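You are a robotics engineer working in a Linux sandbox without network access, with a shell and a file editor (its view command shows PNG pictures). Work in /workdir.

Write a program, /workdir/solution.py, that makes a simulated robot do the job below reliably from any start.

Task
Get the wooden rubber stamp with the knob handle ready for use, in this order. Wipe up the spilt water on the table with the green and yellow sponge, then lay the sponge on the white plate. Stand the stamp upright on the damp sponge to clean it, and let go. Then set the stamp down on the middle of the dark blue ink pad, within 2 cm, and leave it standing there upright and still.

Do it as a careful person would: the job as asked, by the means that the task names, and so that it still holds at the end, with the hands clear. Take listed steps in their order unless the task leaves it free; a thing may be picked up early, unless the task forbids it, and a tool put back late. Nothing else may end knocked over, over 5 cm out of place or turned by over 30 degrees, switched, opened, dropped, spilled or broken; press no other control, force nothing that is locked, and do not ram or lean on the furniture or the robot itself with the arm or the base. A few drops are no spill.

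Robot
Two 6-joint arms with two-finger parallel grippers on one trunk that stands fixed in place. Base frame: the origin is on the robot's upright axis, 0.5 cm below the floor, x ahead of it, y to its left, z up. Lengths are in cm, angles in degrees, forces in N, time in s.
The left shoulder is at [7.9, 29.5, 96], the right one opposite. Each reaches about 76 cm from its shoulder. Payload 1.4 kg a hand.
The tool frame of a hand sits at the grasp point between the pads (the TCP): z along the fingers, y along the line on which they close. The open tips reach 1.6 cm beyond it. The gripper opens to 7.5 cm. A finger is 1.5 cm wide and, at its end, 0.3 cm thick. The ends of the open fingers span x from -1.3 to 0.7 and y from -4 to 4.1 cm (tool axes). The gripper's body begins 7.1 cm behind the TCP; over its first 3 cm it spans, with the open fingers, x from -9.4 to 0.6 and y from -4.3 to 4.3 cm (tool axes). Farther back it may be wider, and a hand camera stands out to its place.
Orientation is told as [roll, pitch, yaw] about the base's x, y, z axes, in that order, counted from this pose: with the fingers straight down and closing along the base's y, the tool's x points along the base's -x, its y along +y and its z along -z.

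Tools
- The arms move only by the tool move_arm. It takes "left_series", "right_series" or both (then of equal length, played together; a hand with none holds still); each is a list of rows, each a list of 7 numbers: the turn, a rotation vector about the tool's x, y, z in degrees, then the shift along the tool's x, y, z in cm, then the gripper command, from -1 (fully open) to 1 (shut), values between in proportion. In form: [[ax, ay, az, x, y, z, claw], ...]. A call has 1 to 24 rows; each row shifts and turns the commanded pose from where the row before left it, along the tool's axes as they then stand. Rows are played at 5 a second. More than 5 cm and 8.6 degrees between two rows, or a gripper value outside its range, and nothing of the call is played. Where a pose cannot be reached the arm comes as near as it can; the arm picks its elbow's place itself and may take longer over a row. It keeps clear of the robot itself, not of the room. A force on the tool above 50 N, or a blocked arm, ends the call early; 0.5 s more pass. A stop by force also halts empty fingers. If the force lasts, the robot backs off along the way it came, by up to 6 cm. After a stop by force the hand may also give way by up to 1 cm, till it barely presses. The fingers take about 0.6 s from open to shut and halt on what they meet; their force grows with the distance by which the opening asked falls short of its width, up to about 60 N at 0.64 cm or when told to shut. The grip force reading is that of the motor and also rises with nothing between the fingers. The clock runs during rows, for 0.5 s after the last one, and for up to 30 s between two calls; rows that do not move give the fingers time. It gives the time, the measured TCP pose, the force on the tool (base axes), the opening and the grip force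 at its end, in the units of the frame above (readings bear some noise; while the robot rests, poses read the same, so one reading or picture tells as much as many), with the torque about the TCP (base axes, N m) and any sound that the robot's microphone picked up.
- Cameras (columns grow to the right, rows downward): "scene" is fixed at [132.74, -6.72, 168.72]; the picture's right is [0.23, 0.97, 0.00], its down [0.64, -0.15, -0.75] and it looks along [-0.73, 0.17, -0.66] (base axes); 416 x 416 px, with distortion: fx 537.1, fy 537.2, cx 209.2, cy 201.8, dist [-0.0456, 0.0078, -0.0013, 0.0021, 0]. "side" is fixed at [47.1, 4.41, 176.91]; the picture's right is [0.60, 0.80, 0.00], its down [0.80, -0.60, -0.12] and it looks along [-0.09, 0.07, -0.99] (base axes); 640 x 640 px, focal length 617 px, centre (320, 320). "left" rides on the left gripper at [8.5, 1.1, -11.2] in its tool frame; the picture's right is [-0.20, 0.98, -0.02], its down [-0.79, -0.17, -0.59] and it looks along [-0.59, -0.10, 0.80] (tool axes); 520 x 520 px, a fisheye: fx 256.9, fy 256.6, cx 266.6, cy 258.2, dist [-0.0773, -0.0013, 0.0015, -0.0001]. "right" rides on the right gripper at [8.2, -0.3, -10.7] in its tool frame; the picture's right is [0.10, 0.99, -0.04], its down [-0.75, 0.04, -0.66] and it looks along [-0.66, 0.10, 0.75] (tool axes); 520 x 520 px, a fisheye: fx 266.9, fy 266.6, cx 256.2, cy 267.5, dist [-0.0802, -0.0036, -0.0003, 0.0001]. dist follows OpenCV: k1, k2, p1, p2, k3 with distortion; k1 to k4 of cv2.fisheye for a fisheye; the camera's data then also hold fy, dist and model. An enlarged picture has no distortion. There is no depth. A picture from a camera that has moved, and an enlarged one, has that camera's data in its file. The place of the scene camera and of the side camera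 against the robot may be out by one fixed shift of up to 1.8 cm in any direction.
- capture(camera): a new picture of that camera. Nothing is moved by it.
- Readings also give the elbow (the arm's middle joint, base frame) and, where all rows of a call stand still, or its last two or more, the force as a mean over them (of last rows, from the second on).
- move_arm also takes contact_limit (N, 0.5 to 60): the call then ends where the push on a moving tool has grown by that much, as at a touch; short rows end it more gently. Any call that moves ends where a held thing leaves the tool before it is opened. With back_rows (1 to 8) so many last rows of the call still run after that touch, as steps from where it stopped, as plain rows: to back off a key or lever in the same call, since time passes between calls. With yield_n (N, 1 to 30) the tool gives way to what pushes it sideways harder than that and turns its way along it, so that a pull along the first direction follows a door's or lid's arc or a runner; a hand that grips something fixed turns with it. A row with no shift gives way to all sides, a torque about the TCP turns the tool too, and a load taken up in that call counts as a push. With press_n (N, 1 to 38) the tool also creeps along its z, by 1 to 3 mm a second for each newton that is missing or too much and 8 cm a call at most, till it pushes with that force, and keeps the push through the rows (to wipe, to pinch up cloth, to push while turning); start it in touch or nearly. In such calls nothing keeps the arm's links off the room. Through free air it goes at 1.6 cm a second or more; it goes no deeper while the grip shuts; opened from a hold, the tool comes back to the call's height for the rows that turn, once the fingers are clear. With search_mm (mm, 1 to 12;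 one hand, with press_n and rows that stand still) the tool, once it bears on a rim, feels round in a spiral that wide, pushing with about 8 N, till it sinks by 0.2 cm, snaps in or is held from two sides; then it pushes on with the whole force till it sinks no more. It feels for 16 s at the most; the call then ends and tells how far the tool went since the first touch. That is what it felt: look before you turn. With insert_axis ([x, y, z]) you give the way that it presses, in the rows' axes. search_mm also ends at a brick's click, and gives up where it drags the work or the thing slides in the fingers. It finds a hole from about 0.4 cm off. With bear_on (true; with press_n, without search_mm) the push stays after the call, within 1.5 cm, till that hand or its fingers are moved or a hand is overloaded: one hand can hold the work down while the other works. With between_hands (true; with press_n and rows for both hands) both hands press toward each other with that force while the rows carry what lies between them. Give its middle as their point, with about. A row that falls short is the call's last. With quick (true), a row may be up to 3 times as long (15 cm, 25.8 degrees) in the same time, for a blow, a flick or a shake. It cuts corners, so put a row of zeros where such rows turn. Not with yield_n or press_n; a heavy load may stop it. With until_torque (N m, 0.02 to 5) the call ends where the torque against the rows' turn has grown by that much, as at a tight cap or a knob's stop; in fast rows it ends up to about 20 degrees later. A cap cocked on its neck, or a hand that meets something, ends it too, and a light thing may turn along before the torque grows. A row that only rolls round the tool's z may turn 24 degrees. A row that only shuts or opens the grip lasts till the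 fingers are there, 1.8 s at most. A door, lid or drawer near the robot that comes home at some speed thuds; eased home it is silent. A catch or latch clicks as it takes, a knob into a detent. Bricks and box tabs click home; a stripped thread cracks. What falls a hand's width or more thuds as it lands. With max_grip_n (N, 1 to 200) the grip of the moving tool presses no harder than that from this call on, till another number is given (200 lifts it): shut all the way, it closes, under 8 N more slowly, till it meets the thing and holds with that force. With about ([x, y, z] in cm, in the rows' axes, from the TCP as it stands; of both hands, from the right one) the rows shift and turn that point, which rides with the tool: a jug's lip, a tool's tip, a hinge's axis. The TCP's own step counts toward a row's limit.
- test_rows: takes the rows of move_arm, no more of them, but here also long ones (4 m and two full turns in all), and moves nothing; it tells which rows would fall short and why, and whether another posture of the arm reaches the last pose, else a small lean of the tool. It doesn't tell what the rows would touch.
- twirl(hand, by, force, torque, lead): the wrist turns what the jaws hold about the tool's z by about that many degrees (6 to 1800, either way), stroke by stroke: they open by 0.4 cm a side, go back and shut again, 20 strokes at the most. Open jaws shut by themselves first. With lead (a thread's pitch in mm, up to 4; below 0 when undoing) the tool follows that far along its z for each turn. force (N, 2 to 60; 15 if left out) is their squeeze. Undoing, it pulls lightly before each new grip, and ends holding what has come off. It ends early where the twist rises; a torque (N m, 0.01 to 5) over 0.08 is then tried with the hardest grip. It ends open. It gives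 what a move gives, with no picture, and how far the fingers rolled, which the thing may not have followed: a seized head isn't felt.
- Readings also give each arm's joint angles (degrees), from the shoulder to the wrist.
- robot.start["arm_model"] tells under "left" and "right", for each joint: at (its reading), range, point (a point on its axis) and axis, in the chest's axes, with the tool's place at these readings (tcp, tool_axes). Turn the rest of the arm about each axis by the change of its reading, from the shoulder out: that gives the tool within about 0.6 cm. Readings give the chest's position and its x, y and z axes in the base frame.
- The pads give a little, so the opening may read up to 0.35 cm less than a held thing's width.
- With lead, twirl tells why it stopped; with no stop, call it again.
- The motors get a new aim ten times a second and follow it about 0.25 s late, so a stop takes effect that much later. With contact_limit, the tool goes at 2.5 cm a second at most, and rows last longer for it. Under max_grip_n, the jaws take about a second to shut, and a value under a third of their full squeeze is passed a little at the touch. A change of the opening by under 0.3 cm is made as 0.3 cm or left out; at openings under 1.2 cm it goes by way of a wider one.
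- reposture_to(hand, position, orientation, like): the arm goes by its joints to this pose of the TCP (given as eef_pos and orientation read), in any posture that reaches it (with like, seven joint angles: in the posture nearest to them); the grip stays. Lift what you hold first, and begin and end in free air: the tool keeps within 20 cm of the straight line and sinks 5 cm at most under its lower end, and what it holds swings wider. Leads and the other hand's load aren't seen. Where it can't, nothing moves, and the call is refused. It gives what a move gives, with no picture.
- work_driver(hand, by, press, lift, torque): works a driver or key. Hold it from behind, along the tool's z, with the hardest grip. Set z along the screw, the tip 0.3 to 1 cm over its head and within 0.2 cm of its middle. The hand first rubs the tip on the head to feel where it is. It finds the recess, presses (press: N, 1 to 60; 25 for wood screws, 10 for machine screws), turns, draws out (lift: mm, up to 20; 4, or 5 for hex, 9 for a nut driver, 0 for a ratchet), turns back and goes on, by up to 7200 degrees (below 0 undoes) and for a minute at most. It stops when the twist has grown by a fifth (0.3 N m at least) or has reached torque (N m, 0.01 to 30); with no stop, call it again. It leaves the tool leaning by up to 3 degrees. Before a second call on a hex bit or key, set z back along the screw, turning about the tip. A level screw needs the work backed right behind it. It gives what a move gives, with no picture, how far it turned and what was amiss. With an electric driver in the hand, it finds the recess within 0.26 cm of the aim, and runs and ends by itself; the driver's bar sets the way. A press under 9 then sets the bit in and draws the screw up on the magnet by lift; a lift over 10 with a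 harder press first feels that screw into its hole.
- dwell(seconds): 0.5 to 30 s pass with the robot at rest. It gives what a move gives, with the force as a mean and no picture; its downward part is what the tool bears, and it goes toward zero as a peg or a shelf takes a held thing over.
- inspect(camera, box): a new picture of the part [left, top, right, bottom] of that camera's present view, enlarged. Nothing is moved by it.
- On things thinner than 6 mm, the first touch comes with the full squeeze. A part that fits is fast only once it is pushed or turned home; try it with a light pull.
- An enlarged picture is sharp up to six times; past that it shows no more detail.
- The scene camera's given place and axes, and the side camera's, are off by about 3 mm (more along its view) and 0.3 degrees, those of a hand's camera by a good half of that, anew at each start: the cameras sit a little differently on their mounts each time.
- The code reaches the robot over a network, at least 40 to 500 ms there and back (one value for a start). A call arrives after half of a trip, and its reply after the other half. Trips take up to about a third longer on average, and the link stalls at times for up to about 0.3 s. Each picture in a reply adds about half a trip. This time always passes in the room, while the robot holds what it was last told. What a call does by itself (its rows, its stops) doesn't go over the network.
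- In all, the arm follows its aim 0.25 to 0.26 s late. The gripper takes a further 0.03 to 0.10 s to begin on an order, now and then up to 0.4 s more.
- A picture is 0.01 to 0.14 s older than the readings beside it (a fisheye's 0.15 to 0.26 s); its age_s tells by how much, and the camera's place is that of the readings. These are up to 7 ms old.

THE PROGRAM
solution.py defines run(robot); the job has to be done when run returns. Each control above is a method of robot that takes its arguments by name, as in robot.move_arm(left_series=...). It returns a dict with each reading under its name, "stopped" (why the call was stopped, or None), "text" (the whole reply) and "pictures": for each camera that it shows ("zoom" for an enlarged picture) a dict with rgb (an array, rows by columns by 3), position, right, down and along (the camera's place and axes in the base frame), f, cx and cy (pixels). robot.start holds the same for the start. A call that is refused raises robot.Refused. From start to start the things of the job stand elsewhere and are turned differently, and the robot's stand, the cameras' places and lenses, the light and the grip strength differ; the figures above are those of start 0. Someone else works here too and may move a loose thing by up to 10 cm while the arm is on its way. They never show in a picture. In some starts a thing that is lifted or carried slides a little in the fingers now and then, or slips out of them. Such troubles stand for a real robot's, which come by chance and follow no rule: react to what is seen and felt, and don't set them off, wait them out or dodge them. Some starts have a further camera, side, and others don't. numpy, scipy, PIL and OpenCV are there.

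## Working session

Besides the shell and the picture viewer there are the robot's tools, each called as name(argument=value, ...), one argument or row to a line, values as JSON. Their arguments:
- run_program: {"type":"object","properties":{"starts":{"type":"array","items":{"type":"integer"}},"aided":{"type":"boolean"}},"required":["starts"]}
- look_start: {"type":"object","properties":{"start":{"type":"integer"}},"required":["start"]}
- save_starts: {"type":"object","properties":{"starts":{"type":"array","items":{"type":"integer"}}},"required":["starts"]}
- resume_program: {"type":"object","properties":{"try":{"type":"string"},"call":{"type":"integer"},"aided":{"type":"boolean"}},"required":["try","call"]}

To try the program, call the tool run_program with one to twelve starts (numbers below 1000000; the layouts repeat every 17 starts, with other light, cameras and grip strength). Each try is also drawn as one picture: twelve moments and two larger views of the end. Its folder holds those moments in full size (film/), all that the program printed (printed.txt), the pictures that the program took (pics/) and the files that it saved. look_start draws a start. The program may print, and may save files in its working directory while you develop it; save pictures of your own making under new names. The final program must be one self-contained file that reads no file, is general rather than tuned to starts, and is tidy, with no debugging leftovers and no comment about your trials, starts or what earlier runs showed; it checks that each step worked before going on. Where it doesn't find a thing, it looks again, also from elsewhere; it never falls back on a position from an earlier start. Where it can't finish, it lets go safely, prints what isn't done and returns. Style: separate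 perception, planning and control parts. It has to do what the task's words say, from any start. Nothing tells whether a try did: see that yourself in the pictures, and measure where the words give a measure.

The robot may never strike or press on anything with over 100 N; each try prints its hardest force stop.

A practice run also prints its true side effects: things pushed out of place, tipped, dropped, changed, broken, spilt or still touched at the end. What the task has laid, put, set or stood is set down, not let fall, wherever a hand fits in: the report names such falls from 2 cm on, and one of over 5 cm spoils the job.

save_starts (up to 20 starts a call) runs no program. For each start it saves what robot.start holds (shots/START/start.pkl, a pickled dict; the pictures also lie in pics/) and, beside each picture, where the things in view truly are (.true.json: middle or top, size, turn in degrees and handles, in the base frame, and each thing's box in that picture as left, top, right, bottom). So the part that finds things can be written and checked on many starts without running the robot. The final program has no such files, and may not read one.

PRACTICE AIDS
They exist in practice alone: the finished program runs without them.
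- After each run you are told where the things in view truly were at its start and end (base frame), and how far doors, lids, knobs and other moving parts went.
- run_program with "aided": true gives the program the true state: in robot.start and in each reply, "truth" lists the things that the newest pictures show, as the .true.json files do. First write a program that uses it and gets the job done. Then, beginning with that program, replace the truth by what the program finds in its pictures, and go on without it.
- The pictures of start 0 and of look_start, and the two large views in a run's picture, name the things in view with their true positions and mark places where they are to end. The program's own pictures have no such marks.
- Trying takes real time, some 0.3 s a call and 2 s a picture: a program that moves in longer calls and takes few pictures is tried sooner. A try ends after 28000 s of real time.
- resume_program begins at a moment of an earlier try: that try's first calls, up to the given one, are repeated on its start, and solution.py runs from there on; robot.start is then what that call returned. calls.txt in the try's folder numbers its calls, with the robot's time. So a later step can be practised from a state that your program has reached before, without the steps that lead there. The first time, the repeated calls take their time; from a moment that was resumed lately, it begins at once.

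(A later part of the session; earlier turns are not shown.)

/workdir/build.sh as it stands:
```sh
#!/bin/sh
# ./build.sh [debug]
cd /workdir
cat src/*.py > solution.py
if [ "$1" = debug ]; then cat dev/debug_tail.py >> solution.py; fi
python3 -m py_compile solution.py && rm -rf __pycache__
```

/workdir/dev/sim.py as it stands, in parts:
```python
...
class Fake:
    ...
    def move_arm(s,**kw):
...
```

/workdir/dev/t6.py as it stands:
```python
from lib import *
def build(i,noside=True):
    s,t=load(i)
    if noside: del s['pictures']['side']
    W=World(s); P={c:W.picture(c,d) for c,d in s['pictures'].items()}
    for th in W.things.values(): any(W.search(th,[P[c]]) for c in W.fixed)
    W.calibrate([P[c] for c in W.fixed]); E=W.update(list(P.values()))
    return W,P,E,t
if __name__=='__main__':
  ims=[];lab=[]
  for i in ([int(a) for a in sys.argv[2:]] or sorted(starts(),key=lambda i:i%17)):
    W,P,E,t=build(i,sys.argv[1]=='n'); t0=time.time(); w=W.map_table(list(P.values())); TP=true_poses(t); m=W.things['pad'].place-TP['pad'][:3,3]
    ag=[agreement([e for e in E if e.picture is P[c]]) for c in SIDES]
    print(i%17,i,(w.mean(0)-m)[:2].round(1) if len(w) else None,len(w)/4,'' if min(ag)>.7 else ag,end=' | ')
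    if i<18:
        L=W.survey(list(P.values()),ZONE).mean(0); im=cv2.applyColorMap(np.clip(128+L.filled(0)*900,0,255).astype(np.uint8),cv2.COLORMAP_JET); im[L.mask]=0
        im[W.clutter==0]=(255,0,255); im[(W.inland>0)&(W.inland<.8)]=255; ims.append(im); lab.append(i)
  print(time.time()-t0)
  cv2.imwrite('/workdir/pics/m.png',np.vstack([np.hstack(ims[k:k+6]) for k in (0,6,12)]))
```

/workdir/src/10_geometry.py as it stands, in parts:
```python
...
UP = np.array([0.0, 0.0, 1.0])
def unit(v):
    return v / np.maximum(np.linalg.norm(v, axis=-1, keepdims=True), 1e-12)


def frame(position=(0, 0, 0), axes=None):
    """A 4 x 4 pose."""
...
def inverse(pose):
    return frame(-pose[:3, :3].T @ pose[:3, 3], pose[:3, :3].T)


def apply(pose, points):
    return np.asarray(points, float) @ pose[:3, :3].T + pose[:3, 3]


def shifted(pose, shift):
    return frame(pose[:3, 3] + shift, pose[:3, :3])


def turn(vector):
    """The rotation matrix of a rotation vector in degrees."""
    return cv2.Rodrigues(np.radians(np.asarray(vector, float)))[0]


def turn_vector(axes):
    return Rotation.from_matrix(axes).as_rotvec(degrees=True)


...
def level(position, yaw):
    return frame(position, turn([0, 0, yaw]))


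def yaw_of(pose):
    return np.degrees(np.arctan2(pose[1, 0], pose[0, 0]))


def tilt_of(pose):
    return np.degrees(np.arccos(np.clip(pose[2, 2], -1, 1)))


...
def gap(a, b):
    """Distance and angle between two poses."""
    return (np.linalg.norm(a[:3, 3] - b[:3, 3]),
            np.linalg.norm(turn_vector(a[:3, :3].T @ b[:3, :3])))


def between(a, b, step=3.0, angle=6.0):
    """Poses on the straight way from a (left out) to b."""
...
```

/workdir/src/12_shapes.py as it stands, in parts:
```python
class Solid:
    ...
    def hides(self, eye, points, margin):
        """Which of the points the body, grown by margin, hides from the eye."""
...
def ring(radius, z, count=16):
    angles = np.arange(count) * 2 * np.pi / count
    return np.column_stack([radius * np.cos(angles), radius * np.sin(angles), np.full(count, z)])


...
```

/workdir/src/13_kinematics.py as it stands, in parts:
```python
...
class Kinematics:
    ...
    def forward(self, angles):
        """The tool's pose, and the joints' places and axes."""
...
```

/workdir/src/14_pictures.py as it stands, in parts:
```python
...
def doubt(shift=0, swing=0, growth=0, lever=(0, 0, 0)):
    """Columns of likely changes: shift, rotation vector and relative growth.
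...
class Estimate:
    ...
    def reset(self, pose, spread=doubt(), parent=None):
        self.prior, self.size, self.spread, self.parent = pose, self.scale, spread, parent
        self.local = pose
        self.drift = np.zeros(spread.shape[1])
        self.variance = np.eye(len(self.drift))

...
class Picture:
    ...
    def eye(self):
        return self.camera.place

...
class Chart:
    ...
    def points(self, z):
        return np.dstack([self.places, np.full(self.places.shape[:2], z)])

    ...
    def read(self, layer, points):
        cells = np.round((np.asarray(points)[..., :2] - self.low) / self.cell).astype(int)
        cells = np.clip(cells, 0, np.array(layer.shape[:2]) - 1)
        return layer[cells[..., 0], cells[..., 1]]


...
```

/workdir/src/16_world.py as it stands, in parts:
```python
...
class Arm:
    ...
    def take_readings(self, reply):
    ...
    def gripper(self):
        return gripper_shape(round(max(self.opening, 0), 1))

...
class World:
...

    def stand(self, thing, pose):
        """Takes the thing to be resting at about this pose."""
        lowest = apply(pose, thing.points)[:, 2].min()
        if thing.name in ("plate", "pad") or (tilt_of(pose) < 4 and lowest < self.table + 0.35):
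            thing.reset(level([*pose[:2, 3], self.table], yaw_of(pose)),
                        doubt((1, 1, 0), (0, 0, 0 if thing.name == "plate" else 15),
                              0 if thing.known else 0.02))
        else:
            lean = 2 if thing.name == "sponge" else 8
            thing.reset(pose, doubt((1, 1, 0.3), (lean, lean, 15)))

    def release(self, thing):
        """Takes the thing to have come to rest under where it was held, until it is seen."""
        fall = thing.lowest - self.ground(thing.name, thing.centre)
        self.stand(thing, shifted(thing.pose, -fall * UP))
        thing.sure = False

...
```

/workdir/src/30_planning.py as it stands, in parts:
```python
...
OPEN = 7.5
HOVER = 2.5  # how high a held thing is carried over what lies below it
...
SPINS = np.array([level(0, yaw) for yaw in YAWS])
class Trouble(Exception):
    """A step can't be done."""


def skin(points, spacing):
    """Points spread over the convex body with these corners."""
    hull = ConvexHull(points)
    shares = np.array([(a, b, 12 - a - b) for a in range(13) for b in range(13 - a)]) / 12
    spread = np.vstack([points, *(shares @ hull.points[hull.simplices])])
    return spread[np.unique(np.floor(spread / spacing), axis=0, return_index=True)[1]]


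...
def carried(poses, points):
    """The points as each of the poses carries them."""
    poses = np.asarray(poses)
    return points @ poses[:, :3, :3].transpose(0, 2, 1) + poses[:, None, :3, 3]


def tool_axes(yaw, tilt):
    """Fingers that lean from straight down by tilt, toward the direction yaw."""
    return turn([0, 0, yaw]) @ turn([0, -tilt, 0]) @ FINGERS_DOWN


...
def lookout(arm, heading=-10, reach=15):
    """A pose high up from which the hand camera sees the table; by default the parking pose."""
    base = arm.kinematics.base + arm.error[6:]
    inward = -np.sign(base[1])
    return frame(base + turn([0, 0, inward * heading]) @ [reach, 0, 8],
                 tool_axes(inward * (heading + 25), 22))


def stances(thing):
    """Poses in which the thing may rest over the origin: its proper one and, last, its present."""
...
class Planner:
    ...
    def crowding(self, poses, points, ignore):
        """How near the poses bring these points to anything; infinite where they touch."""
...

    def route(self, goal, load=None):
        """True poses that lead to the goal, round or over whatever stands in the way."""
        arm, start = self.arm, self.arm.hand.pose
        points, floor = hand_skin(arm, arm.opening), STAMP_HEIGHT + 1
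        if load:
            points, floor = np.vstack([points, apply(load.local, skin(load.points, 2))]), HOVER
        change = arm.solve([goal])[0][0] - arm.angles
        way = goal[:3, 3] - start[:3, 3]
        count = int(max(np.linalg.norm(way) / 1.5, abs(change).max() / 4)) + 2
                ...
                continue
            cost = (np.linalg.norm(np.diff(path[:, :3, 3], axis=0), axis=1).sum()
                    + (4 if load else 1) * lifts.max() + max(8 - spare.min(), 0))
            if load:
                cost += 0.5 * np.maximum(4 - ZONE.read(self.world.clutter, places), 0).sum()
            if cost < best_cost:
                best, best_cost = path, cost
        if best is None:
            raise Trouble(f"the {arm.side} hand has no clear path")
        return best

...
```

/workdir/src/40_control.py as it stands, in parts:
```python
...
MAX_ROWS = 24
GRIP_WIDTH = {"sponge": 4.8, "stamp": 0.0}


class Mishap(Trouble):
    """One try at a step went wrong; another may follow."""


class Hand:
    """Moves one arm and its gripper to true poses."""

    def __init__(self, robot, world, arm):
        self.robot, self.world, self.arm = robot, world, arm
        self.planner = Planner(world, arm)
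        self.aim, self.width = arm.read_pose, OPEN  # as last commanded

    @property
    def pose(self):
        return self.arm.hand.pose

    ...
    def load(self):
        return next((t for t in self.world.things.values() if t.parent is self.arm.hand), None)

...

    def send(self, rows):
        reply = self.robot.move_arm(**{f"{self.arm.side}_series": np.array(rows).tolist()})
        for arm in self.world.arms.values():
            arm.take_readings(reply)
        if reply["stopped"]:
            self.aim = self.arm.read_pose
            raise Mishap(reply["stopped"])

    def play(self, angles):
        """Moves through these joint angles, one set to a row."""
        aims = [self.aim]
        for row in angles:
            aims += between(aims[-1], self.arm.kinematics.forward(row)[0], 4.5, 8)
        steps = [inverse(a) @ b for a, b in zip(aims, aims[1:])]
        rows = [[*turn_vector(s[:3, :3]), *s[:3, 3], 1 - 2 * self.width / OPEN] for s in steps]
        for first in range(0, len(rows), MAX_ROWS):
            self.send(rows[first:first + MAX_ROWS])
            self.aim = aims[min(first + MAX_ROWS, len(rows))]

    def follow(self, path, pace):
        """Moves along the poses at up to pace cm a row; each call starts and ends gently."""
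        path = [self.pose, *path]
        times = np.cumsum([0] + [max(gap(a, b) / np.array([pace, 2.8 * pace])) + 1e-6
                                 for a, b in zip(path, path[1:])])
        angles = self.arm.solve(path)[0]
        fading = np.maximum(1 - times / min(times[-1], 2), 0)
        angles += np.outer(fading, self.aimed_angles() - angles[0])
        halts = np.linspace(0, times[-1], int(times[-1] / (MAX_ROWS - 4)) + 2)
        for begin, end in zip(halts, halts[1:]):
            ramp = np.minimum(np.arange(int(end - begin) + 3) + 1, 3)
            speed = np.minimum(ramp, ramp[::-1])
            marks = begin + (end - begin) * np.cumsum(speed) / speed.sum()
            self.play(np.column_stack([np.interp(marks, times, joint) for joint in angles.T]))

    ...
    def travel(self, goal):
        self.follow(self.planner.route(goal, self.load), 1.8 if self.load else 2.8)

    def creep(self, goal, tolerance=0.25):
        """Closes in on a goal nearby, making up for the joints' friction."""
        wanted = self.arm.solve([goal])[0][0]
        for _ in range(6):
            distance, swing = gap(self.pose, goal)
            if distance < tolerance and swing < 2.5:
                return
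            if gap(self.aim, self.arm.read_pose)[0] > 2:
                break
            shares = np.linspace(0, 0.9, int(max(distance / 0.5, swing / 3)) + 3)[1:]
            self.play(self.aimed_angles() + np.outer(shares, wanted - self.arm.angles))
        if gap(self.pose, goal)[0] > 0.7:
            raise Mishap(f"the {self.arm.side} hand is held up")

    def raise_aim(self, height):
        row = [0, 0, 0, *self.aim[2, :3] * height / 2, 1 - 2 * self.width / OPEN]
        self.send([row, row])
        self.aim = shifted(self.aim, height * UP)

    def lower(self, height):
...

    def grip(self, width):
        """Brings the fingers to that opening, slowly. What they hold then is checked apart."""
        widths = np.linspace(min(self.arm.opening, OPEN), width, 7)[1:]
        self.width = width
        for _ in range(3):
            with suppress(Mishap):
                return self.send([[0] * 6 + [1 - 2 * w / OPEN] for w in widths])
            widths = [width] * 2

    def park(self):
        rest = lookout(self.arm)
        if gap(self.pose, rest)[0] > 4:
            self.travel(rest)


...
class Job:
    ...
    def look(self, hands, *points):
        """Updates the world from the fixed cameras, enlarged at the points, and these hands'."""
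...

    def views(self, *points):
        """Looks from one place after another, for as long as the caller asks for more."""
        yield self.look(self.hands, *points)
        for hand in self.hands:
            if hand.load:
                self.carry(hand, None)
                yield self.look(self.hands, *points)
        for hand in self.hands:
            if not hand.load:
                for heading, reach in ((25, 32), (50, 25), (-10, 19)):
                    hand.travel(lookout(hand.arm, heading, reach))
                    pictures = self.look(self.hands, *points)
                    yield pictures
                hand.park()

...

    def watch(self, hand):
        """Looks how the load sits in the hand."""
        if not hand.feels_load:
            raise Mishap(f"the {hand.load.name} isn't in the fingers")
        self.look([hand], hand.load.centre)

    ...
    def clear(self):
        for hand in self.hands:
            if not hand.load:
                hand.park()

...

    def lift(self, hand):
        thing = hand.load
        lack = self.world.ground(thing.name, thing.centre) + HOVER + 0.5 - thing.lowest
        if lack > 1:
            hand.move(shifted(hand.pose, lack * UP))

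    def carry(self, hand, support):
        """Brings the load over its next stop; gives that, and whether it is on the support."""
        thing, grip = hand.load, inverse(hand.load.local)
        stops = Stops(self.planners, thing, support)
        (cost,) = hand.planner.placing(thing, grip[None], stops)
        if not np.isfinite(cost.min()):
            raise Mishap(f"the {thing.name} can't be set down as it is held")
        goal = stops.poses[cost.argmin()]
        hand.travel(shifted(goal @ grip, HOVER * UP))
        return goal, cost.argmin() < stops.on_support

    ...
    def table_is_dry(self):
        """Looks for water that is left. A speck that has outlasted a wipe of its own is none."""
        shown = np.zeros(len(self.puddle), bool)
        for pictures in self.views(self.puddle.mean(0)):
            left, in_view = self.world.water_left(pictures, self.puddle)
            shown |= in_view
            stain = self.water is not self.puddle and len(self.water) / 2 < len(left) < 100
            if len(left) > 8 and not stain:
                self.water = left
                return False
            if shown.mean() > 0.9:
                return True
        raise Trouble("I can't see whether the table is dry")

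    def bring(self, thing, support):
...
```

View /workdir/pics/m.png

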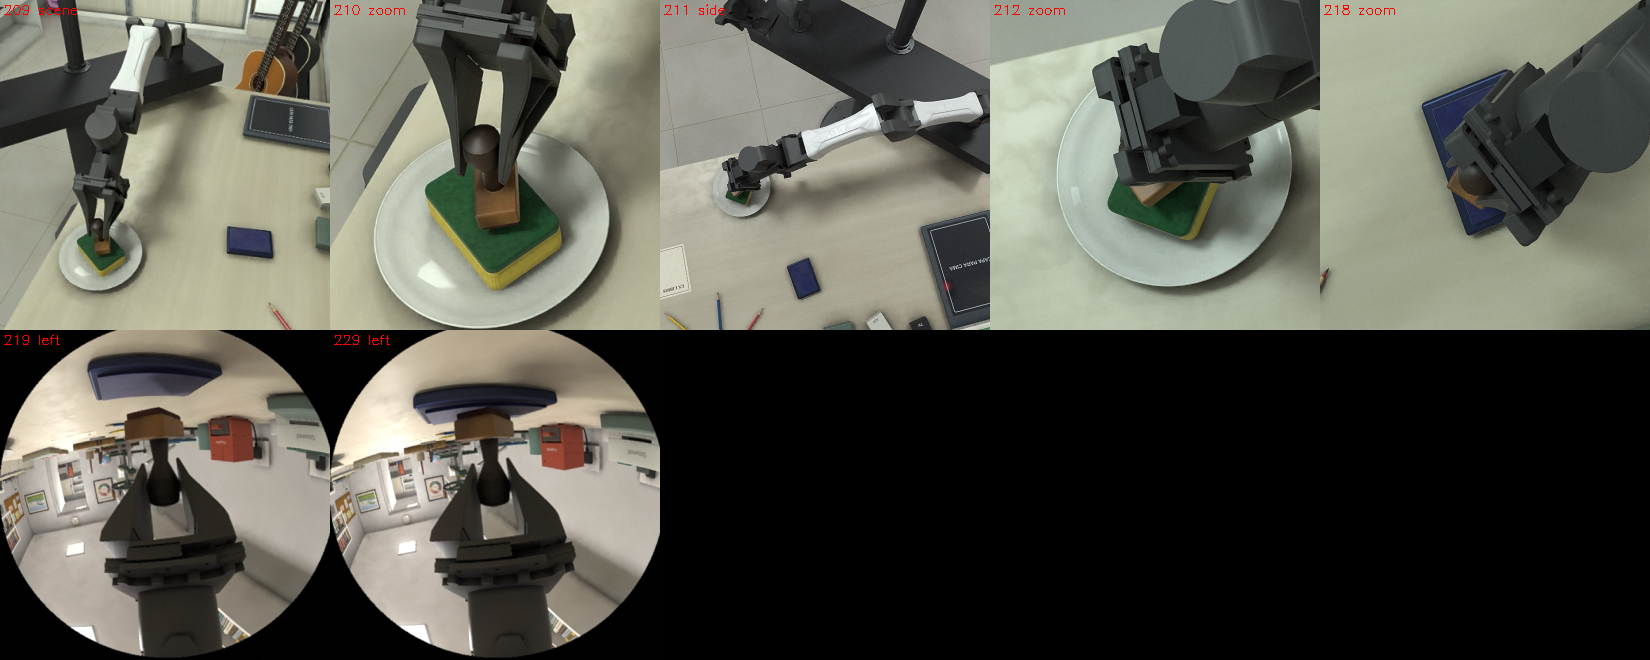

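```bash
cd /workdir && python3 - <<'E'
p='src/40_control.py'; s=open(p).read()
a=s.index("    def send(self"); b=s.index("    def follow(self")
s=s[:a]+'''    def send(self, rows):
        """Plays the rows; tells whether they ran to their end.

        A soft thing can be reported lost while the fingers still hold it, which is no mishap.
        """
        reply = self.robot.move_arm(**{f"{self.arm.side}_series": np.array(rows).tolist()})
        for arm in self.world.arms.values():
            arm.take_readings(reply)
        for row in rows:
            self.aim = self.aim @ frame(row[3:6], turn(row[:3]))
        if reply["stopped"]:
            self.aim = self.arm.read_pose
            if not ("left the tool" in reply["stopped"] and self.feels_load):
                raise Mishap(reply["stopped"])
        return not reply["stopped"]

    def play(self, angles):
        """Moves through these joint angles, one set to a row."""
        ahead = [self.arm.kinematics.forward(row)[0] for row in angles]
        while ahead:
            aims = [self.aim]
            for aim in ahead:
                aims += between(aims[-1], aim, 4.5, 8)
            steps = [inverse(a) @ b for a, b in zip(aims, aims[1:])]
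            rows = [[*turn_vector(s[:3, :3]), *s[:3, 3], claw(self.width)] for s in steps]
            if all(self.send(rows[k:k + MAX_ROWS]) for k in range(0, len(rows), MAX_ROWS)):
                return
            ahead = ahead[np.argmin([sum(gap(aim, self.aim)) for aim in ahead]) + 1:]

'''+s[b:]
s=s.replace('''class Hand:
''','''def claw(width):
    return 1 - 2 * width / OPEN


class Hand:
''')
s=s.replace('''        row = [0, 0, 0, *self.aim[2, :3] * height / 2, 1 - 2 * self.width / OPEN]
        self.send([row, row])
        self.aim = shifted(self.aim, height * UP)
''','''        count = int(abs(height)) + 2
        self.send([[0, 0, 0, *self.aim[2, :3] * height / count, claw(self.width)]] * count)
''')
a=s.index("    def grip(self"); b=s.index("    def park(self")
s=s[:a]+'''    def grip(self, width):
        """Brings the fingers slowly to that opening."""
        self.width = width
        for count in (7, 3, 3):
            widths = np.linspace(np.clip(self.arm.opening, 0, OPEN), width, count)[1:]
            with suppress(Mishap):
                if self.send([[0] * 6 + [claw(w)] for w in widths]):
                    return
        raise Mishap(f"the {self.arm.side} fingers are held up")

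'''+s[b:]
s=s.replace("if gap(self.aim, self.arm.read_pose)[0] > 2:","if gap(self.aim, self.arm.read_pose)[0] > 2.5:")
s=s.replace('"sponge": 4.8','"sponge": 3.9')
a=s.index("    def lift(self"); b=s.index("    def carry(self")
s=s[:a]+'''    def lift(self, hand):
        """Raises the load clear of what it stood on."""
        thing = hand.load
        for _ in range(3):
            lack = self.world.ground(thing.name, thing.centre) + HOVER - thing.lowest
            if lack < 1:
                return
            hand.raise_aim(lack + max(hand.lag + 1, 0))

'''+s[b:]
a=s.index("    def views(self"); b=s.index("    def watch(self")
s=s[:a]+'''    def views(self, *areas):
        """Looks from one place after another, for as long as the caller asks for more.

        The areas, which are arrays of points, get a closer look first.
        """
        middles = [area.mean(0) for area in areas]
        yield self.look(self.hands, *middles)
        for hand, area in product(sorted(self.hands, key=lambda hand: not hand.load), areas):
            with suppress(NoWay):
                hand.travel(hand.planner.viewpoint(area, hand.load))
                yield self.look(self.hands, *middles)
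                self.clear()
        for hand in self.hands:
            if hand.load:
                self.carry(hand, None)
                yield self.look(self.hands, *middles)
        for hand in self.hands:
            for heading, reach in () if hand.load else ((20, 34), (50, 25)):
                with suppress(NoWay):
                    hand.travel(lookout(hand.arm, heading, reach))
                    yield self.look(self.hands, *middles)
            self.clear()

    def find(self, *things):
        """Parks the empty hands and makes sure of where the things are."""
        self.clear()
        views = self.views(*(apply(t.pose, t.points) for t in things if not (t.sure or t.parent)))
        while missing := [t.name for t in things if not (t.sure or t.parent)]:
            if next(views, None) is None:
                raise Trouble(f"I can't find the {' or the '.join(missing)}")
        self.clear()

'''+s[b:]
s=s.replace("self.views(self.puddle.mean(0))","self.views(self.puddle)")
s=s.replace('''            if shown.mean() > 0.9:
                return True
        raise Trouble("I can't see whether the table is dry")
''','''            if shown.mean() > 0.95:
                break
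        if shown.mean() < 0.5:
            raise Trouble("I can't see whether the table is dry")
        return True
''')
s=s.replace('''class Mishap(Trouble):
    """One try at a step went wrong; another may follow."""


''','')
open(p,'w').write(s)

p='src/30_planning.py'; s=open(p).read()
s=s.replace('''    """A step can't be done."""
''','''    """A step can't be done."""


class Mishap(Trouble):
    """One try at a step went wrong; another may follow."""


class NoWay(Mishap):
    """No pose or path was found."""
''')
s=s.replace('raise Trouble(f"the {arm.side} hand has no clear path")','raise NoWay(f"the {arm.side} hand has no clear path")')
s=s.replace("    def route(self",'''    def viewpoint(self, points, load):
        """The tool's pose from which the hand camera sees these points best."""
        screens = [(solid, np.eye(4)) for solid in self.arm.gripper()]
        posture = frame(15 * UP, tool_axes(0, 30))
        if load:
            screens += [(part, inverse(load.local)) for part in load.parts]
            posture = frame(HOVER * UP) @ stances(load)[-1] @ inverse(load.local)
        places = np.vstack([ring(radius, self.world.table, 12) for radius in (3, 9, 13, 17)])
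        places[:, :2] += points.mean(0)[:2]
        poses = np.vstack([frame(place) @ SPINS[::3] @ posture for place in places])
        camera, local = self.arm.camera.local, carried(np.linalg.inv(poses), points[::4])
        rays = unit(local - camera[:3, 3])
        shown = (rays @ camera[:3, 2] > 0.6) & (np.sum(rays * poses[:, None, 2, :3], -1) < -0.42)
        for solid, back in screens:
            shown[shown] = ~solid.hides(apply(back, camera[:3, 3]), apply(back, local[shown]), 0.7)
        cost = self.cost(poses, load) + 30 * (1 - shown.mean(1))
        if load:
            cost += self.crowding(poses @ load.local, skin(load.points, 2.5), load)
        if cost.min() > 30:
            raise NoWay(f"the {self.arm.side} hand can't get a view")
        return poses[cost.argmin()]

    def route(self''')
open(p,'w').write(s)

p='src/16_world.py'; s=open(p).read()
a=s.index("    def stand(self"); b=s.index("    def release(self")
s=s[:a]+'''    def stand(self, thing, pose):
        """Takes the thing to be resting at about this pose."""
        ground = self.ground(thing.name, pose[:3, 3])
        flat = level([*apply(pose, thing.middle)[:2], ground], yaw_of(pose))
        lean = 2 if thing.name == "sponge" else 8
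        if thing.name in ("sponge", "stamp") and (tilt_of(pose) > 4 or pose[2, 3] > ground + 0.5):
            thing.reset(pose, doubt((1, 1, 0.3), (lean, lean, 15)))
        elif ground > self.table:
            thing.reset(flat, doubt((1, 1, 0.1), (lean / 2, lean / 2, 15)))
        else:
            thing.reset(flat, doubt((1, 1, 0), (0, 0, 0 if thing.name == "plate" else 15),
                                    0 if thing.known else 0.02))

'''+s[b:]
open(p,'w').write(s)
E
./build.sh debug; cd dev; python3 sim.py slip 3 5 15
```

```text
5 r+spo35 slip0[33. 20.] l+spo0 -0@0.0 r+spo28 -28@0.6 l+sta60 -60@3.8 l+sta60 -60@1.4 | room 1.7 top 6 calls 94 cpu 10 | left the tool; ok
15 l+spo28 slip0[60. 27.] | room 2.3 top 3 calls 14 cpu 6 | left the tool; no hand can bring the sponge to the plate; STOPPED: NO HAND CAN BRING THE SPONGE TO THE PLATE. 
```

run_program(
  starts=[4,5,6,8,9,10,11,12,13,14,15,16],
  aided=true,
)

```text
start 4: the program ran to its end; ended at 221 s after 202 calls; force stops 0; side effects: none; picture: runs/009_start4/film.png
truly, at the start (base frame, cm): sponge middle [45.7, 16.4, 76.7]; side plate middle [60.7, -15.4, 76.1], turned -128.0 degrees; rubber stamp middle [56.0, 31.1, 79.1], turned 25.0 degrees; ink pad middle [67.5, 3.6, 75.8], turned -58.0 degrees
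truly, at the end (base frame, cm): sponge middle [56.0, -12.4, 77.4]; side plate middle [55.6, -12.8, 76.1], turned -128.0 degrees; rubber stamp middle [68.1, 3.6, 80.5], turned 11.0 degrees; ink pad middle [67.6, 3.6, 75.8], turned -58.0 degrees
truly, parts that move: pedestal pen drawer slides from 0 (shut) to 380 (open) mm: 0 at the start, 0 to 0 on the way, 0 at the end; television remote back button slides from 0 (shut) to 2 (open) mm: -0 at the start, -0 to -0 on the way, -0 at the end; television remote three button slides from 0 (shut) to 2 (open) mm: -0 at the start, -0 to -0 on the way, -0 at the end; label printer print button slides from 0 (shut) to 3 (open) mm: -0 at the start, -0 to -0 on the way, -0 at the end; television remote two button slides from 0 (shut) to 2 (open) mm: -0 at the start, -0 to -0 on the way, -0 at the end; television remote one button slides from 0 (shut) to 2 (open) mm: -0 at the start, -0 to -0 on the way, -0 at the end; air conditioner remote turbo button slides from 0 (shut) to 2 (open) mm: -0 at the start, -0 to -0 on the way, -0 at the end; television remote mute button slides from 0 (shut) to 2 (open) mm: -0 at the start, -0 to -0 on the way, -0 at the end
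NOSIDE 1 | Trying again: the plate isn't where it was | Done

start 5: the program ran to its end; ended at 273 s after 207 calls; force stops 0; side effects: none; picture: runs/009_start5/film.png
truly, at the start (base frame, cm): sponge middle [31.7, 4.3, 77.1]; side plate middle [58.3, -12.7, 76.5], turned 172.0 degrees; rubber stamp middle [56.3, 27.3, 79.4], turned 43.0 degrees; ink pad middle [57.5, 19.1, 76.2], turned 35.0 degrees
truly, at the end (base frame, cm): sponge middle [58.3, -12.8, 77.7]; side plate middle [58.4, -12.7, 76.5], turned 173.0 degrees; rubber stamp middle [58.1, 19.4, 80.8], turned 39.0 degrees; ink pad middle [57.5, 19.1, 76.2], turned 35.0 degrees
truly, parts that move: label printer print button slides from 0 (shut) to 3 (open) mm: -0 at the start, -0 to -0 on the way, -0 at the end; label printer lid turns from 0 (shut) to 100 (open) degrees: -0 at the start, -0 to -0 on the way, -0 at the end; loan scanner return button slides from 0 (shut) to 3 (open) mm: -0 at the start, -0 to -0 on the way, -0 at the end; pedestal pen drawer slides from 0 (shut) to 380 (open) mm: 0 at the start, 0 to 0 on the way, 0 at the end; loan scanner lend button slides from 0 (shut) to 3 (open) mm: -0 at the start, -0 to -0 on the way, -0 at the end; television remote back button slides from 0 (shut) to 2 (open) mm: -0 at the start, -0 to -0 on the way, -0 at the end; television remote three button slides from 0 (shut) to 2 (open) mm: -0 at the start, -0 to -0 on the way, -0 at the end; television remote two button slides from 0 (shut) to 2 (open) mm: -0 at the start, -0 to -0 on the way, -0 at the end
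NOSIDE 0 | Done

start 6: the program ran to its end; ended at 247 s after 207 calls; force stops 0; side effects: none; picture: runs/009_start6/film.png
truly, at the start (base frame, cm): sponge middle [32.7, 8.0, 78.4]; side plate middle [47.8, -23.7, 77.8], turned -91.0 degrees; rubber stamp middle [45.9, 21.9, 80.7], turned 23.0 degrees; ink pad middle [59.7, -0.1, 77.5], turned -129.0 degrees; television remote back button middle [61.1, 42.6, 79.3], slid to -0.0 (shut 0.0, open 0.2); television remote three button middle [59.6, 44.3, 79.3], slid to -0.0 (shut 0.0, open 0.2); air conditioner remote turbo button middle [66.1, 36.2, 79.3], slid to -0.0 (shut 0.0, open 0.2); air conditioner remote middle [65.2, 34.6, 78.0], turned -69.0 degrees; television remote two button middle [63.0, 44.3, 79.3], slid to -0.0 (shut 0.0, open 0.2); television remote one button middle [61.5, 46.0, 79.3], slid to -0.0 (shut 0.0, open 0.2); loan scanner middle [42.3, 50.9, 94.0], turned -49.0 degrees; loan scanner return button middle [53.3, 55.3, 82.5], slid to -0.0 (shut 0.0, open 0.3); television remote middle [63.2, 46.0, 78.0], turned -49.0 degrees
truly, at the end (base frame, cm): sponge middle [47.3, -23.9, 79.0]; side plate middle [47.8, -23.7, 77.8], turned -91.0 degrees; rubber stamp middle [60.1, -0.2, 82.1], turned -1.0 degrees; ink pad middle [59.8, -0.1, 77.5], turned -129.0 degrees; loan scanner middle [42.3, 50.9, 94.0], turned -49.0 degrees; loan scanner return button middle [53.3, 55.3, 82.5], slid to -0.0 (shut 0.0, open 0.3); loan scanner lend button middle [48.1, 61.3, 82.5], slid to -0.0 (shut 0.0, open 0.3)
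truly, parts that move: television remote back button slides from 0 (shut) to 2 (open) mm: -0 at the start, -0 to -0 on the way, -0 at the end; television remote three button slides from 0 (shut) to 2 (open) mm: -0 at the start, -0 to -0 on the way, -0 at the end; air conditioner remote turbo button slides from 0 (shut) to 2 (open) mm: -0 at the start, -0 to -0 on the way, -0 at the end; television remote two button slides from 0 (shut) to 2 (open) mm: -0 at the start, -0 to -0 on the way, -0 at the end; television remote one button slides from 0 (shut) to 2 (open) mm: -0 at the start, -0 to -0 on the way, -0 at the end; loan scanner return button slides from 0 (shut) to 3 (open) mm: -0 at the start, -0 to -0 on the way, -0 at the end; loan scanner lend button slides from 0 (shut) to 3 (open) mm: -0 at the start, -0 to -0 on the way, -0 at the end; pedestal bindery drawer slides from 0 (shut) to 380 (open) mm: 0 at the start, 0 to 0 on the way, 0 at the end
NOSIDE 1 | Done

start 8: the program ran to its end; ended at 203 s after 188 calls; force stops 0; side effects: none; picture: runs/009_start8/film.png
truly, at the start (base frame, cm): sponge middle [32.3, 0.6, 78.5]; side plate middle [47.0, -13.9, 77.8], turned -129.0 degrees; rubber stamp middle [50.3, 24.4, 80.8], turned 57.0 degrees; ink pad middle [57.0, 5.8, 77.5], turned 120.0 degrees; television remote back button middle [64.0, 46.9, 79.4], slid to -0.0 (shut 0.0, open 0.2); television remote three button middle [62.4, 48.6, 79.4], slid to -0.0 (shut 0.0, open 0.2)
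truly, at the end (base frame, cm): sponge middle [47.0, -13.8, 79.1]; side plate middle [47.0, -13.9, 77.8], turned -129.0 degrees; rubber stamp middle [57.3, 6.0, 82.2], turned 50.0 degrees; ink pad middle [57.0, 5.8, 77.5], turned 120.0 degrees; loan scanner middle [44.7, 54.2, 94.1], turned -46.0 degrees
truly, parts that move: television remote back button slides from 0 (shut) to 2 (open) mm: -0 at the start, -0 to -0 on the way, -0 at the end; television remote three button slides from 0 (shut) to 2 (open) mm: -0 at the start, -0 to -0 on the way, -0 at the end; loan scanner return button slides from 0 (shut) to 3 (open) mm: -0 at the start, -0 to -0 on the way, -0 at the end; pedestal pen drawer slides from 0 (shut) to 380 (open) mm: 45.1 at the start, 45.1 to 45.1 on the way, 45.1 at the end; loan scanner lend button slides from 0 (shut) to 3 (open) mm: -0 at the start, -0 to -0 on the way, -0 at the end; television remote two button slides from 0 (shut) to 2 (open) mm: -0 at the start, -0 to -0 on the way, -0 at the end; television remote one button slides from 0 (shut) to 2 (open) mm: -0 at the start, -0 to -0 on the way, -0 at the end; television remote mute button slides from 0 (shut) to 2 (open) mm: -0 at the start, -0 to -0 on the way, -0 at the end
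NOSIDE 1 | Trying again: the right fingers are held up | Trying again: the right fingers are held up | Done

start 9: the program ran to its end; ended at 210 s after 229 calls; force stops 0; side effects: none; picture: runs/009_start9/film.png
truly, at the start (base frame, cm): sponge middle [45.1, 1.4, 77.7]; side plate middle [58.8, -21.0, 77.1], turned -180.0 degrees; rubber stamp middle [47.9, 23.3, 80.1], turned 33.0 degrees; ink pad middle [63.3, 9.5, 76.8], turned 179.0 degrees
truly, at the end (base frame, cm): sponge middle [58.7, -20.9, 78.3]; side plate middle [58.8, -21.0, 77.1], turned -180.0 degrees; rubber stamp middle [63.5, 9.6, 81.5], turned 10.0 degrees; ink pad middle [63.5, 9.6, 76.8], turned 179.0 degrees
truly, parts that move: pedestal pen drawer slides from 0 (shut) to 380 (open) mm: 0 at the start, 0 to 0 on the way, 0 at the end; label printer print button slides from 0 (shut) to 3 (open) mm: -0 at the start, -0 to -0 on the way, -0 at the end; loan scanner return button slides from 0 (shut) to 3 (open) mm: -0 at the start, -0 to -0 on the way, -0 at the end; loan scanner lend button slides from 0 (shut) to 3 (open) mm: -0 at the start, -0 to -0 on the way, -0 at the end; label printer lid turns from 0 (shut) to 100 (open) degrees: -0 at the start, -0 to -0 on the way, -0 at the end; television remote back button slides from 0 (shut) to 2 (open) mm: -0 at the start, -0 to -0 on the way, -0 at the end; television remote three button slides from 0 (shut) to 2 (open) mm: -0 at the start, -0 to -0 on the way, -0 at the end
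NOSIDE 0 | Done

start 10: the program ran to its end; ended at 167 s after 154 calls; force stops 0; side effects: none; picture: runs/009_start10/film.png
truly, at the start (base frame, cm): sponge middle [37.1, 5.7, 77.6]; side plate middle [49.3, -19.9, 76.9], turned 148.0 degrees; rubber stamp middle [41.7, 18.4, 79.9], turned 23.0 degrees; ink pad middle [57.9, 15.7, 76.7], turned -66.0 degrees
truly, at the end (base frame, cm): sponge middle [49.3, -20.0, 78.2]; side plate middle [49.3, -20.0, 76.9], turned 148.0 degrees; rubber stamp middle [58.3, 15.5, 81.3], turned 23.0 degrees; ink pad middle [58.0, 15.7, 76.7], turned -66.0 degrees; loan scanner middle [44.6, 55.0, 93.2], turned -49.0 degrees
truly, parts that move: television remote back button slides from 0 (shut) to 2 (open) mm: -0 at the start, -0 to -0 on the way, -0 at the end; television remote three button slides from 0 (shut) to 2 (open) mm: -0 at the start, -0 to -0 on the way, -0 at the end; air conditioner remote turbo button slides from 0 (shut) to 2 (open) mm: -0 at the start, -0 to -0 on the way, -0 at the end; television remote two button slides from 0 (shut) to 2 (open) mm: -0 at the start, -0 to -0 on the way, -0 at the end; television remote one button slides from 0 (shut) to 2 (open) mm: -0 at the start, -0 to -0 on the way, -0 at the end; label printer print button slides from 0 (shut) to 3 (open) mm: -0 at the start, -0 to -0 on the way, -0 at the end; loan scanner return button slides from 0 (shut) to 3 (open) mm: -0 at the start, -0 to -0 on the way, -0 at the end; air conditioner remote eco button slides from 0 (shut) to 2 (open) mm: -0 at the start, -0 to -0 on the way, -0 at the end
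NOSIDE 1 | Done

start 11: the program ran to its end; ended at 268 s after 192 calls; force stops 0; side effects: none; picture: runs/009_start11/film.png
truly, at the start (base frame, cm): sponge middle [33.4, -1.1, 77.5]; side plate middle [56.3, -18.9, 76.8], turned 143.0 degrees; rubber stamp middle [47.1, 15.1, 79.8], turned 28.0 degrees; ink pad middle [52.3, 7.8, 76.6], turned -74.0 degrees; air conditioner remote turbo button middle [65.8, 42.5, 78.4], slid to -0.0 (shut 0.0, open 0.2); television remote three button middle [59.9, 49.8, 78.4], slid to -0.0 (shut 0.0, open 0.2); air conditioner remote middle [65.2, 40.9, 77.1], turned -61.0 degrees; television remote back button middle [61.8, 48.4, 78.4], slid to -0.0 (shut 0.0, open 0.2); loan scanner middle [40.0, 54.2, 93.1], turned -47.0 degrees; loan scanner return button middle [50.9, 58.9, 81.6], slid to -0.0 (shut 0.0, open 0.3); air conditioner remote eco button middle [69.2, 41.8, 78.4], slid to -0.0 (shut 0.0, open 0.2); air conditioner remote cooler button middle [68.1, 43.8, 78.4], slid to -0.0 (shut 0.0, open 0.2); television remote one button middle [61.5, 51.9, 78.4], slid to -0.0 (shut 0.0, open 0.2); television remote two button middle [63.3, 50.5, 78.4], slid to -0.0 (shut 0.0, open 0.2); label printer print button middle [77.3, 27.4, 83.1], slid to -0.0 (shut 0.0, open 0.3); television remote softer button middle [63.0, 53.9, 78.4], slid to -0.0 (shut 0.0, open 0.2)
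truly, at the end (base frame, cm): sponge middle [56.2, -19.3, 78.1]; side plate middle [56.3, -18.9, 76.8], turned 143.0 degrees; rubber stamp middle [52.6, 8.1, 81.2], turned 21.0 degrees; ink pad middle [52.4, 8.0, 76.6], turned -74.0 degrees; loan scanner middle [40.0, 54.2, 93.1], turned -47.0 degrees; loan scanner return button middle [50.9, 58.9, 81.6], slid to -0.0 (shut 0.0, open 0.3); loan scanner lend button middle [45.5, 64.7, 81.6], slid to -0.0 (shut 0.0, open 0.3)
truly, parts that move: air conditioner remote turbo button slides from 0 (shut) to 2 (open) mm: -0 at the start, -0 to -0 on the way, -0 at the end; television remote three button slides from 0 (shut) to 2 (open) mm: -0 at the start, -0 to -0 on the way, -0 at the end; television remote back button slides from 0 (shut) to 2 (open) mm: -0 at the start, -0 to -0 on the way, -0 at the end; loan scanner return button slides from 0 (shut) to 3 (open) mm: -0 at the start, -0 to -0 on the way, -0 at the end; air conditioner remote eco button slides from 0 (shut) to 2 (open) mm: -0 at the start, -0 to -0 on the way, -0 at the end; air conditioner remote cooler button slides from 0 (shut) to 2 (open) mm: -0 at the start, -0 to -0 on the way, -0 at the end; television remote one button slides from 0 (shut) to 2 (open) mm: -0 at the start, -0 to -0 on the way, -0 at the end; television remote two button slides from 0 (shut) to 2 (open) mm: -0 at the start, -0 to -0 on the way, -0 at the end
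NOSIDE 1 | Done

start 12: the program ran to its end; ended at 198 s after 162 calls; force stops 0; side effects: none; picture: runs/009_start12/film.png
truly, at the start (base frame, cm): sponge middle [27.4, 7.8, 78.3]; side plate middle [57.5, -11.9, 77.6], turned -133.0 degrees; rubber stamp middle [42.5, 28.1, 80.6], turned 50.0 degrees; ink pad middle [55.6, 30.2, 77.4], turned 32.0 degrees; loan scanner middle [41.7, 59.2, 93.9], turned -43.0 degrees; loan scanner return button middle [52.2, 64.7, 82.4], slid to -0.0 (shut 0.0, open 0.3); television remote three button middle [60.3, 56.6, 79.2], slid to -0.0 (shut 0.0, open 0.2); television remote back button middle [62.1, 55.1, 79.2], slid to -0.0 (shut 0.0, open 0.2)
truly, at the end (base frame, cm): sponge middle [57.7, -12.0, 78.9]; side plate middle [58.0, -11.8, 77.6], turned -133.0 degrees; rubber stamp middle [56.0, 30.4, 82.0], turned 50.0 degrees; ink pad middle [55.7, 30.2, 77.4], turned 32.0 degrees
truly, parts that move: loan scanner return button slides from 0 (shut) to 3 (open) mm: -0 at the start, -0 to -0 on the way, -0 at the end; television remote three button slides from 0 (shut) to 2 (open) mm: -0 at the start, -0 to -0 on the way, -0 at the end; television remote back button slides from 0 (shut) to 2 (open) mm: -0 at the start, -0 to -0 on the way, -0 at the end; pedestal pen drawer slides from 0 (shut) to 380 (open) mm: 65.8 at the start, 65.8 to 65.8 on the way, 65.8 at the end; air conditioner remote turbo button slides from 0 (shut) to 2 (open) mm: -0 at the start, -0 to -0 on the way, -0 at the end; television remote two button slides from 0 (shut) to 2 (open) mm: -0 at the start, -0 to -0 on the way, -0 at the end; television remote one button slides from 0 (shut) to 2 (open) mm: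 -0 at the start, -0 to -0 on the way, -0 at the end; air conditioner remote cooler button slides from 0 (shut) to 2 (open) mm: -0 at the start, -0 to -0 on the way, -0 at the end
NOSIDE 1 | Done

start 13: the program ran to its end; ended at 401 s after 334 calls; force stops 0; side effects: none; picture: runs/009_start13/film.png
truly, at the start (base frame, cm): sponge middle [38.6, 1.9, 77.9]; side plate middle [65.5, -11.9, 77.2], turned -146.0 degrees; rubber stamp middle [53.6, 21.2, 80.2], turned 44.0 degrees; ink pad middle [57.7, 7.2, 76.9], turned -168.0 degrees
truly, at the end (base frame, cm): sponge middle [39.3, 1.8, 77.9]; side plate middle [65.5, -11.9, 77.2], turned -146.0 degrees; rubber stamp middle [53.6, 21.2, 80.2], turned 44.0 degrees; ink pad middle [57.7, 7.2, 76.9], turned -168.0 degrees
truly, parts that move: label printer print button slides from 0 (shut) to 3 (open) mm: -0 at the start, -0 to -0 on the way, -0 at the end; air conditioner remote turbo button slides from 0 (shut) to 2 (open) mm: -0 at the start, -0 to -0 on the way, -0 at the end
NOSIDE 0 | Stopped: it didn't work out in several tries. Not done: wipe up the water, lay the sponge on the plate, stand

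start 14: the program ran to its end; ended at 189 s after 204 calls; force stops 0; side effects: none; picture: runs/009_start14/film.png
truly, at the start (base frame, cm): sponge middle [43.6, -1.9, 77.9]; side plate middle [52.9, -17.2, 77.2], turned 41.0 degrees; rubber stamp middle [50.7, 6.4, 80.2], turned 28.0 degrees; ink pad middle [54.4, 15.4, 77.0], turned -44.0 degrees; television remote back button middle [61.2, 49.2, 78.8], slid to -0.0 (shut 0.0, open 0.2); television remote three button middle [59.6, 50.8, 78.8], slid to -0.0 (shut 0.0, open 0.2)
truly, at the end (base frame, cm): sponge middle [52.9, -17.1, 78.5]; side plate middle [52.8, -17.2, 77.2], turned 41.0 degrees; rubber stamp middle [54.9, 15.7, 81.6], turned 41.0 degrees; ink pad middle [54.6, 15.3, 77.0], turned -44.0 degrees; loan scanner middle [41.9, 56.3, 93.5], turned -45.0 degrees
truly, parts that move: television remote back button slides from 0 (shut) to 2 (open) mm: -0 at the start, -0 to -0 on the way, -0 at the end; television remote three button slides from 0 (shut) to 2 (open) mm: -0 at the start, -0 to -0 on the way, -0 at the end; television remote two button slides from 0 (shut) to 2 (open) mm: -0 at the start, -0 to -0 on the way, -0 at the end; television remote one button slides from 0 (shut) to 2 (open) mm: -0 at the start, -0 to -0 on the way, -0 at the end; label printer print button slides from 0 (shut) to 3 (open) mm: -0 at the start, -0 to -0 on the way, -0 at the end; label printer lid turns from 0 (shut) to 100 (open) degrees: -0 at the start, -0 to -0 on the way, -0 at the end; air conditioner remote turbo button slides from 0 (shut) to 2 (open) mm: -0 at the start, -0 to -0 on the way, -0 at the end; television remote mute button slides from 0 (shut) to 2 (open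) mm: -0 at the start, -0 to -0 on the way, -0 at the end
NOSIDE 0 | Done

start 15: the program ran to its end; ended at 375 s after 209 calls; force stops 0; side effects: none; picture: runs/009_start15/film.png
truly, at the start (base frame, cm): sponge middle [54.9, 8.7, 76.8]; side plate middle [21.9, -6.8, 76.1], turned 20.0 degrees; rubber stamp middle [69.5, -9.0, 79.1], turned -23.0 degrees; ink pad middle [47.0, -17.4, 75.9], turned 115.0 degrees; pencil middle [47.2, -39.7, 75.5], turned -132.0 degrees; pencil middle [43.0, -42.8, 75.5], turned -131.0 degrees; bookplate card middle [25.5, -47.4, 75.2], turned -128.0 degrees
truly, at the end (base frame, cm): sponge middle [21.9, -6.9, 77.4]; side plate middle [21.9, -6.8, 76.1], turned 20.0 degrees; rubber stamp middle [21.9, -6.9, 82.9], turned 69.0 degrees; ink pad middle [47.0, -17.4, 75.9], turned 115.0 degrees; bookplate card middle [25.5, -47.4, 75.2], turned -128.0 degrees; staple strip middle [21.7, -57.8, 75.5], turned -128.0 degrees; pencil middle [43.0, -42.8, 75.5], turned -131.0 degrees; staple strip middle [20.4, -59.6, 75.5], turned -128.0 degrees; pencil middle [47.2, -39.7, 75.5], turned -132.0 degrees; pencil middle [43.9, -51.5, 75.5], turned -137.0 degrees; cockled book middle [11.8, -67.9, 76.6], turned -126.0 degrees
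truly, parts that move: television remote back button slides from 0 (shut) to 2 (open) mm: -0 at the start, -0 to -0 on the way, -0 at the end; air conditioner remote turbo button slides from 0 (shut) to 2 (open) mm: -0 at the start, -0 to -0 on the way, -0 at the end; television remote three button slides from 0 (shut) to 2 (open) mm: -0 at the start, -0 to -0 on the way, -0 at the end; label printer print button slides from 0 (shut) to 3 (open) mm: -0 at the start, -0 to -0 on the way, -0 at the end; label printer lid turns from 0 (shut) to 100 (open) degrees: -0 at the start, -0 to -0 on the way, -0 at the end; loan scanner return button slides from 0 (shut) to 3 (open) mm: -0 at the start, -0 to -0 on the way, -0 at the end; air conditioner remote eco button slides from 0 (shut) to 2 (open) mm: -0 at the start, -0 to -0 on the way, -0 at the end; air conditioner remote cooler button slides from 0 (shut) to 2 (open) mm: -0 at the start, -0 to -0 on the way, -0 at the end
NOSIDE 1 | Trying again: the stamp isn't where it was | Trying again: the stamp isn't where it was | Trying again: the stamp isn't where it was | Trying again: the stamp isn't where it was | Trying again: the stamp isn't where it was | Trying again: the stamp isn't where it was | Trying again: the stamp isn't where it was | Trying again: the stamp isn't where it was | Trying again: the stamp isn't where it was | Trying again: the stamp isn't where it was | Trying again: the stamp isn't where it was | Stopped: the stamp isn't where it was. Not done: stand the stamp on the ink pad, check the result.

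start 16: the program ran to its end; ended at 193 s after 201 calls; force stops 0; side effects: none; picture: runs/009_start16/film.png
truly, at the start (base frame, cm): sponge middle [37.5, 8.7, 78.1]; side plate middle [51.2, -10.2, 77.4], turned 38.0 degrees; rubber stamp middle [51.6, 25.6, 80.4], turned 33.0 degrees; ink pad middle [63.5, 17.4, 77.1], turned -154.0 degrees
truly, at the end (base frame, cm): sponge middle [51.2, -10.3, 78.7]; side plate middle [51.2, -10.2, 77.4], turned 38.0 degrees; rubber stamp middle [63.8, 17.3, 81.8], turned 31.0 degrees; ink pad middle [63.6, 17.4, 77.1], turned -154.0 degrees
truly, parts that move: pedestal pen drawer slides from 0 (shut) to 380 (open) mm: 50.4 at the start, 50.4 to 50.4 on the way, 50.4 at the end; television remote three button slides from 0 (shut) to 2 (open) mm: -0 at the start, -0 to -0 on the way, -0 at the end; television remote back button slides from 0 (shut) to 2 (open) mm: -0 at the start, -0 to -0 on the way, -0 at the end; television remote two button slides from 0 (shut) to 2 (open) mm: -0 at the start, -0 to -0 on the way, -0 at the end; television remote one button slides from 0 (shut) to 2 (open) mm: -0 at the start, -0 to -0 on the way, -0 at the end; television remote softer button slides from 0 (shut) to 2 (open) mm: -0 at the start, -0 to -0 on the way, -0 at the end; loan scanner return button slides from 0 (shut) to 3 (open) mm: -0 at the start, -0 to -0 on the way, -0 at the end; loan scanner lend button slides from 0 (shut) to 3 (open) mm: -0 at the start, -0 to -0 on the way, -0 at the end
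NOSIDE 0 | Done
```

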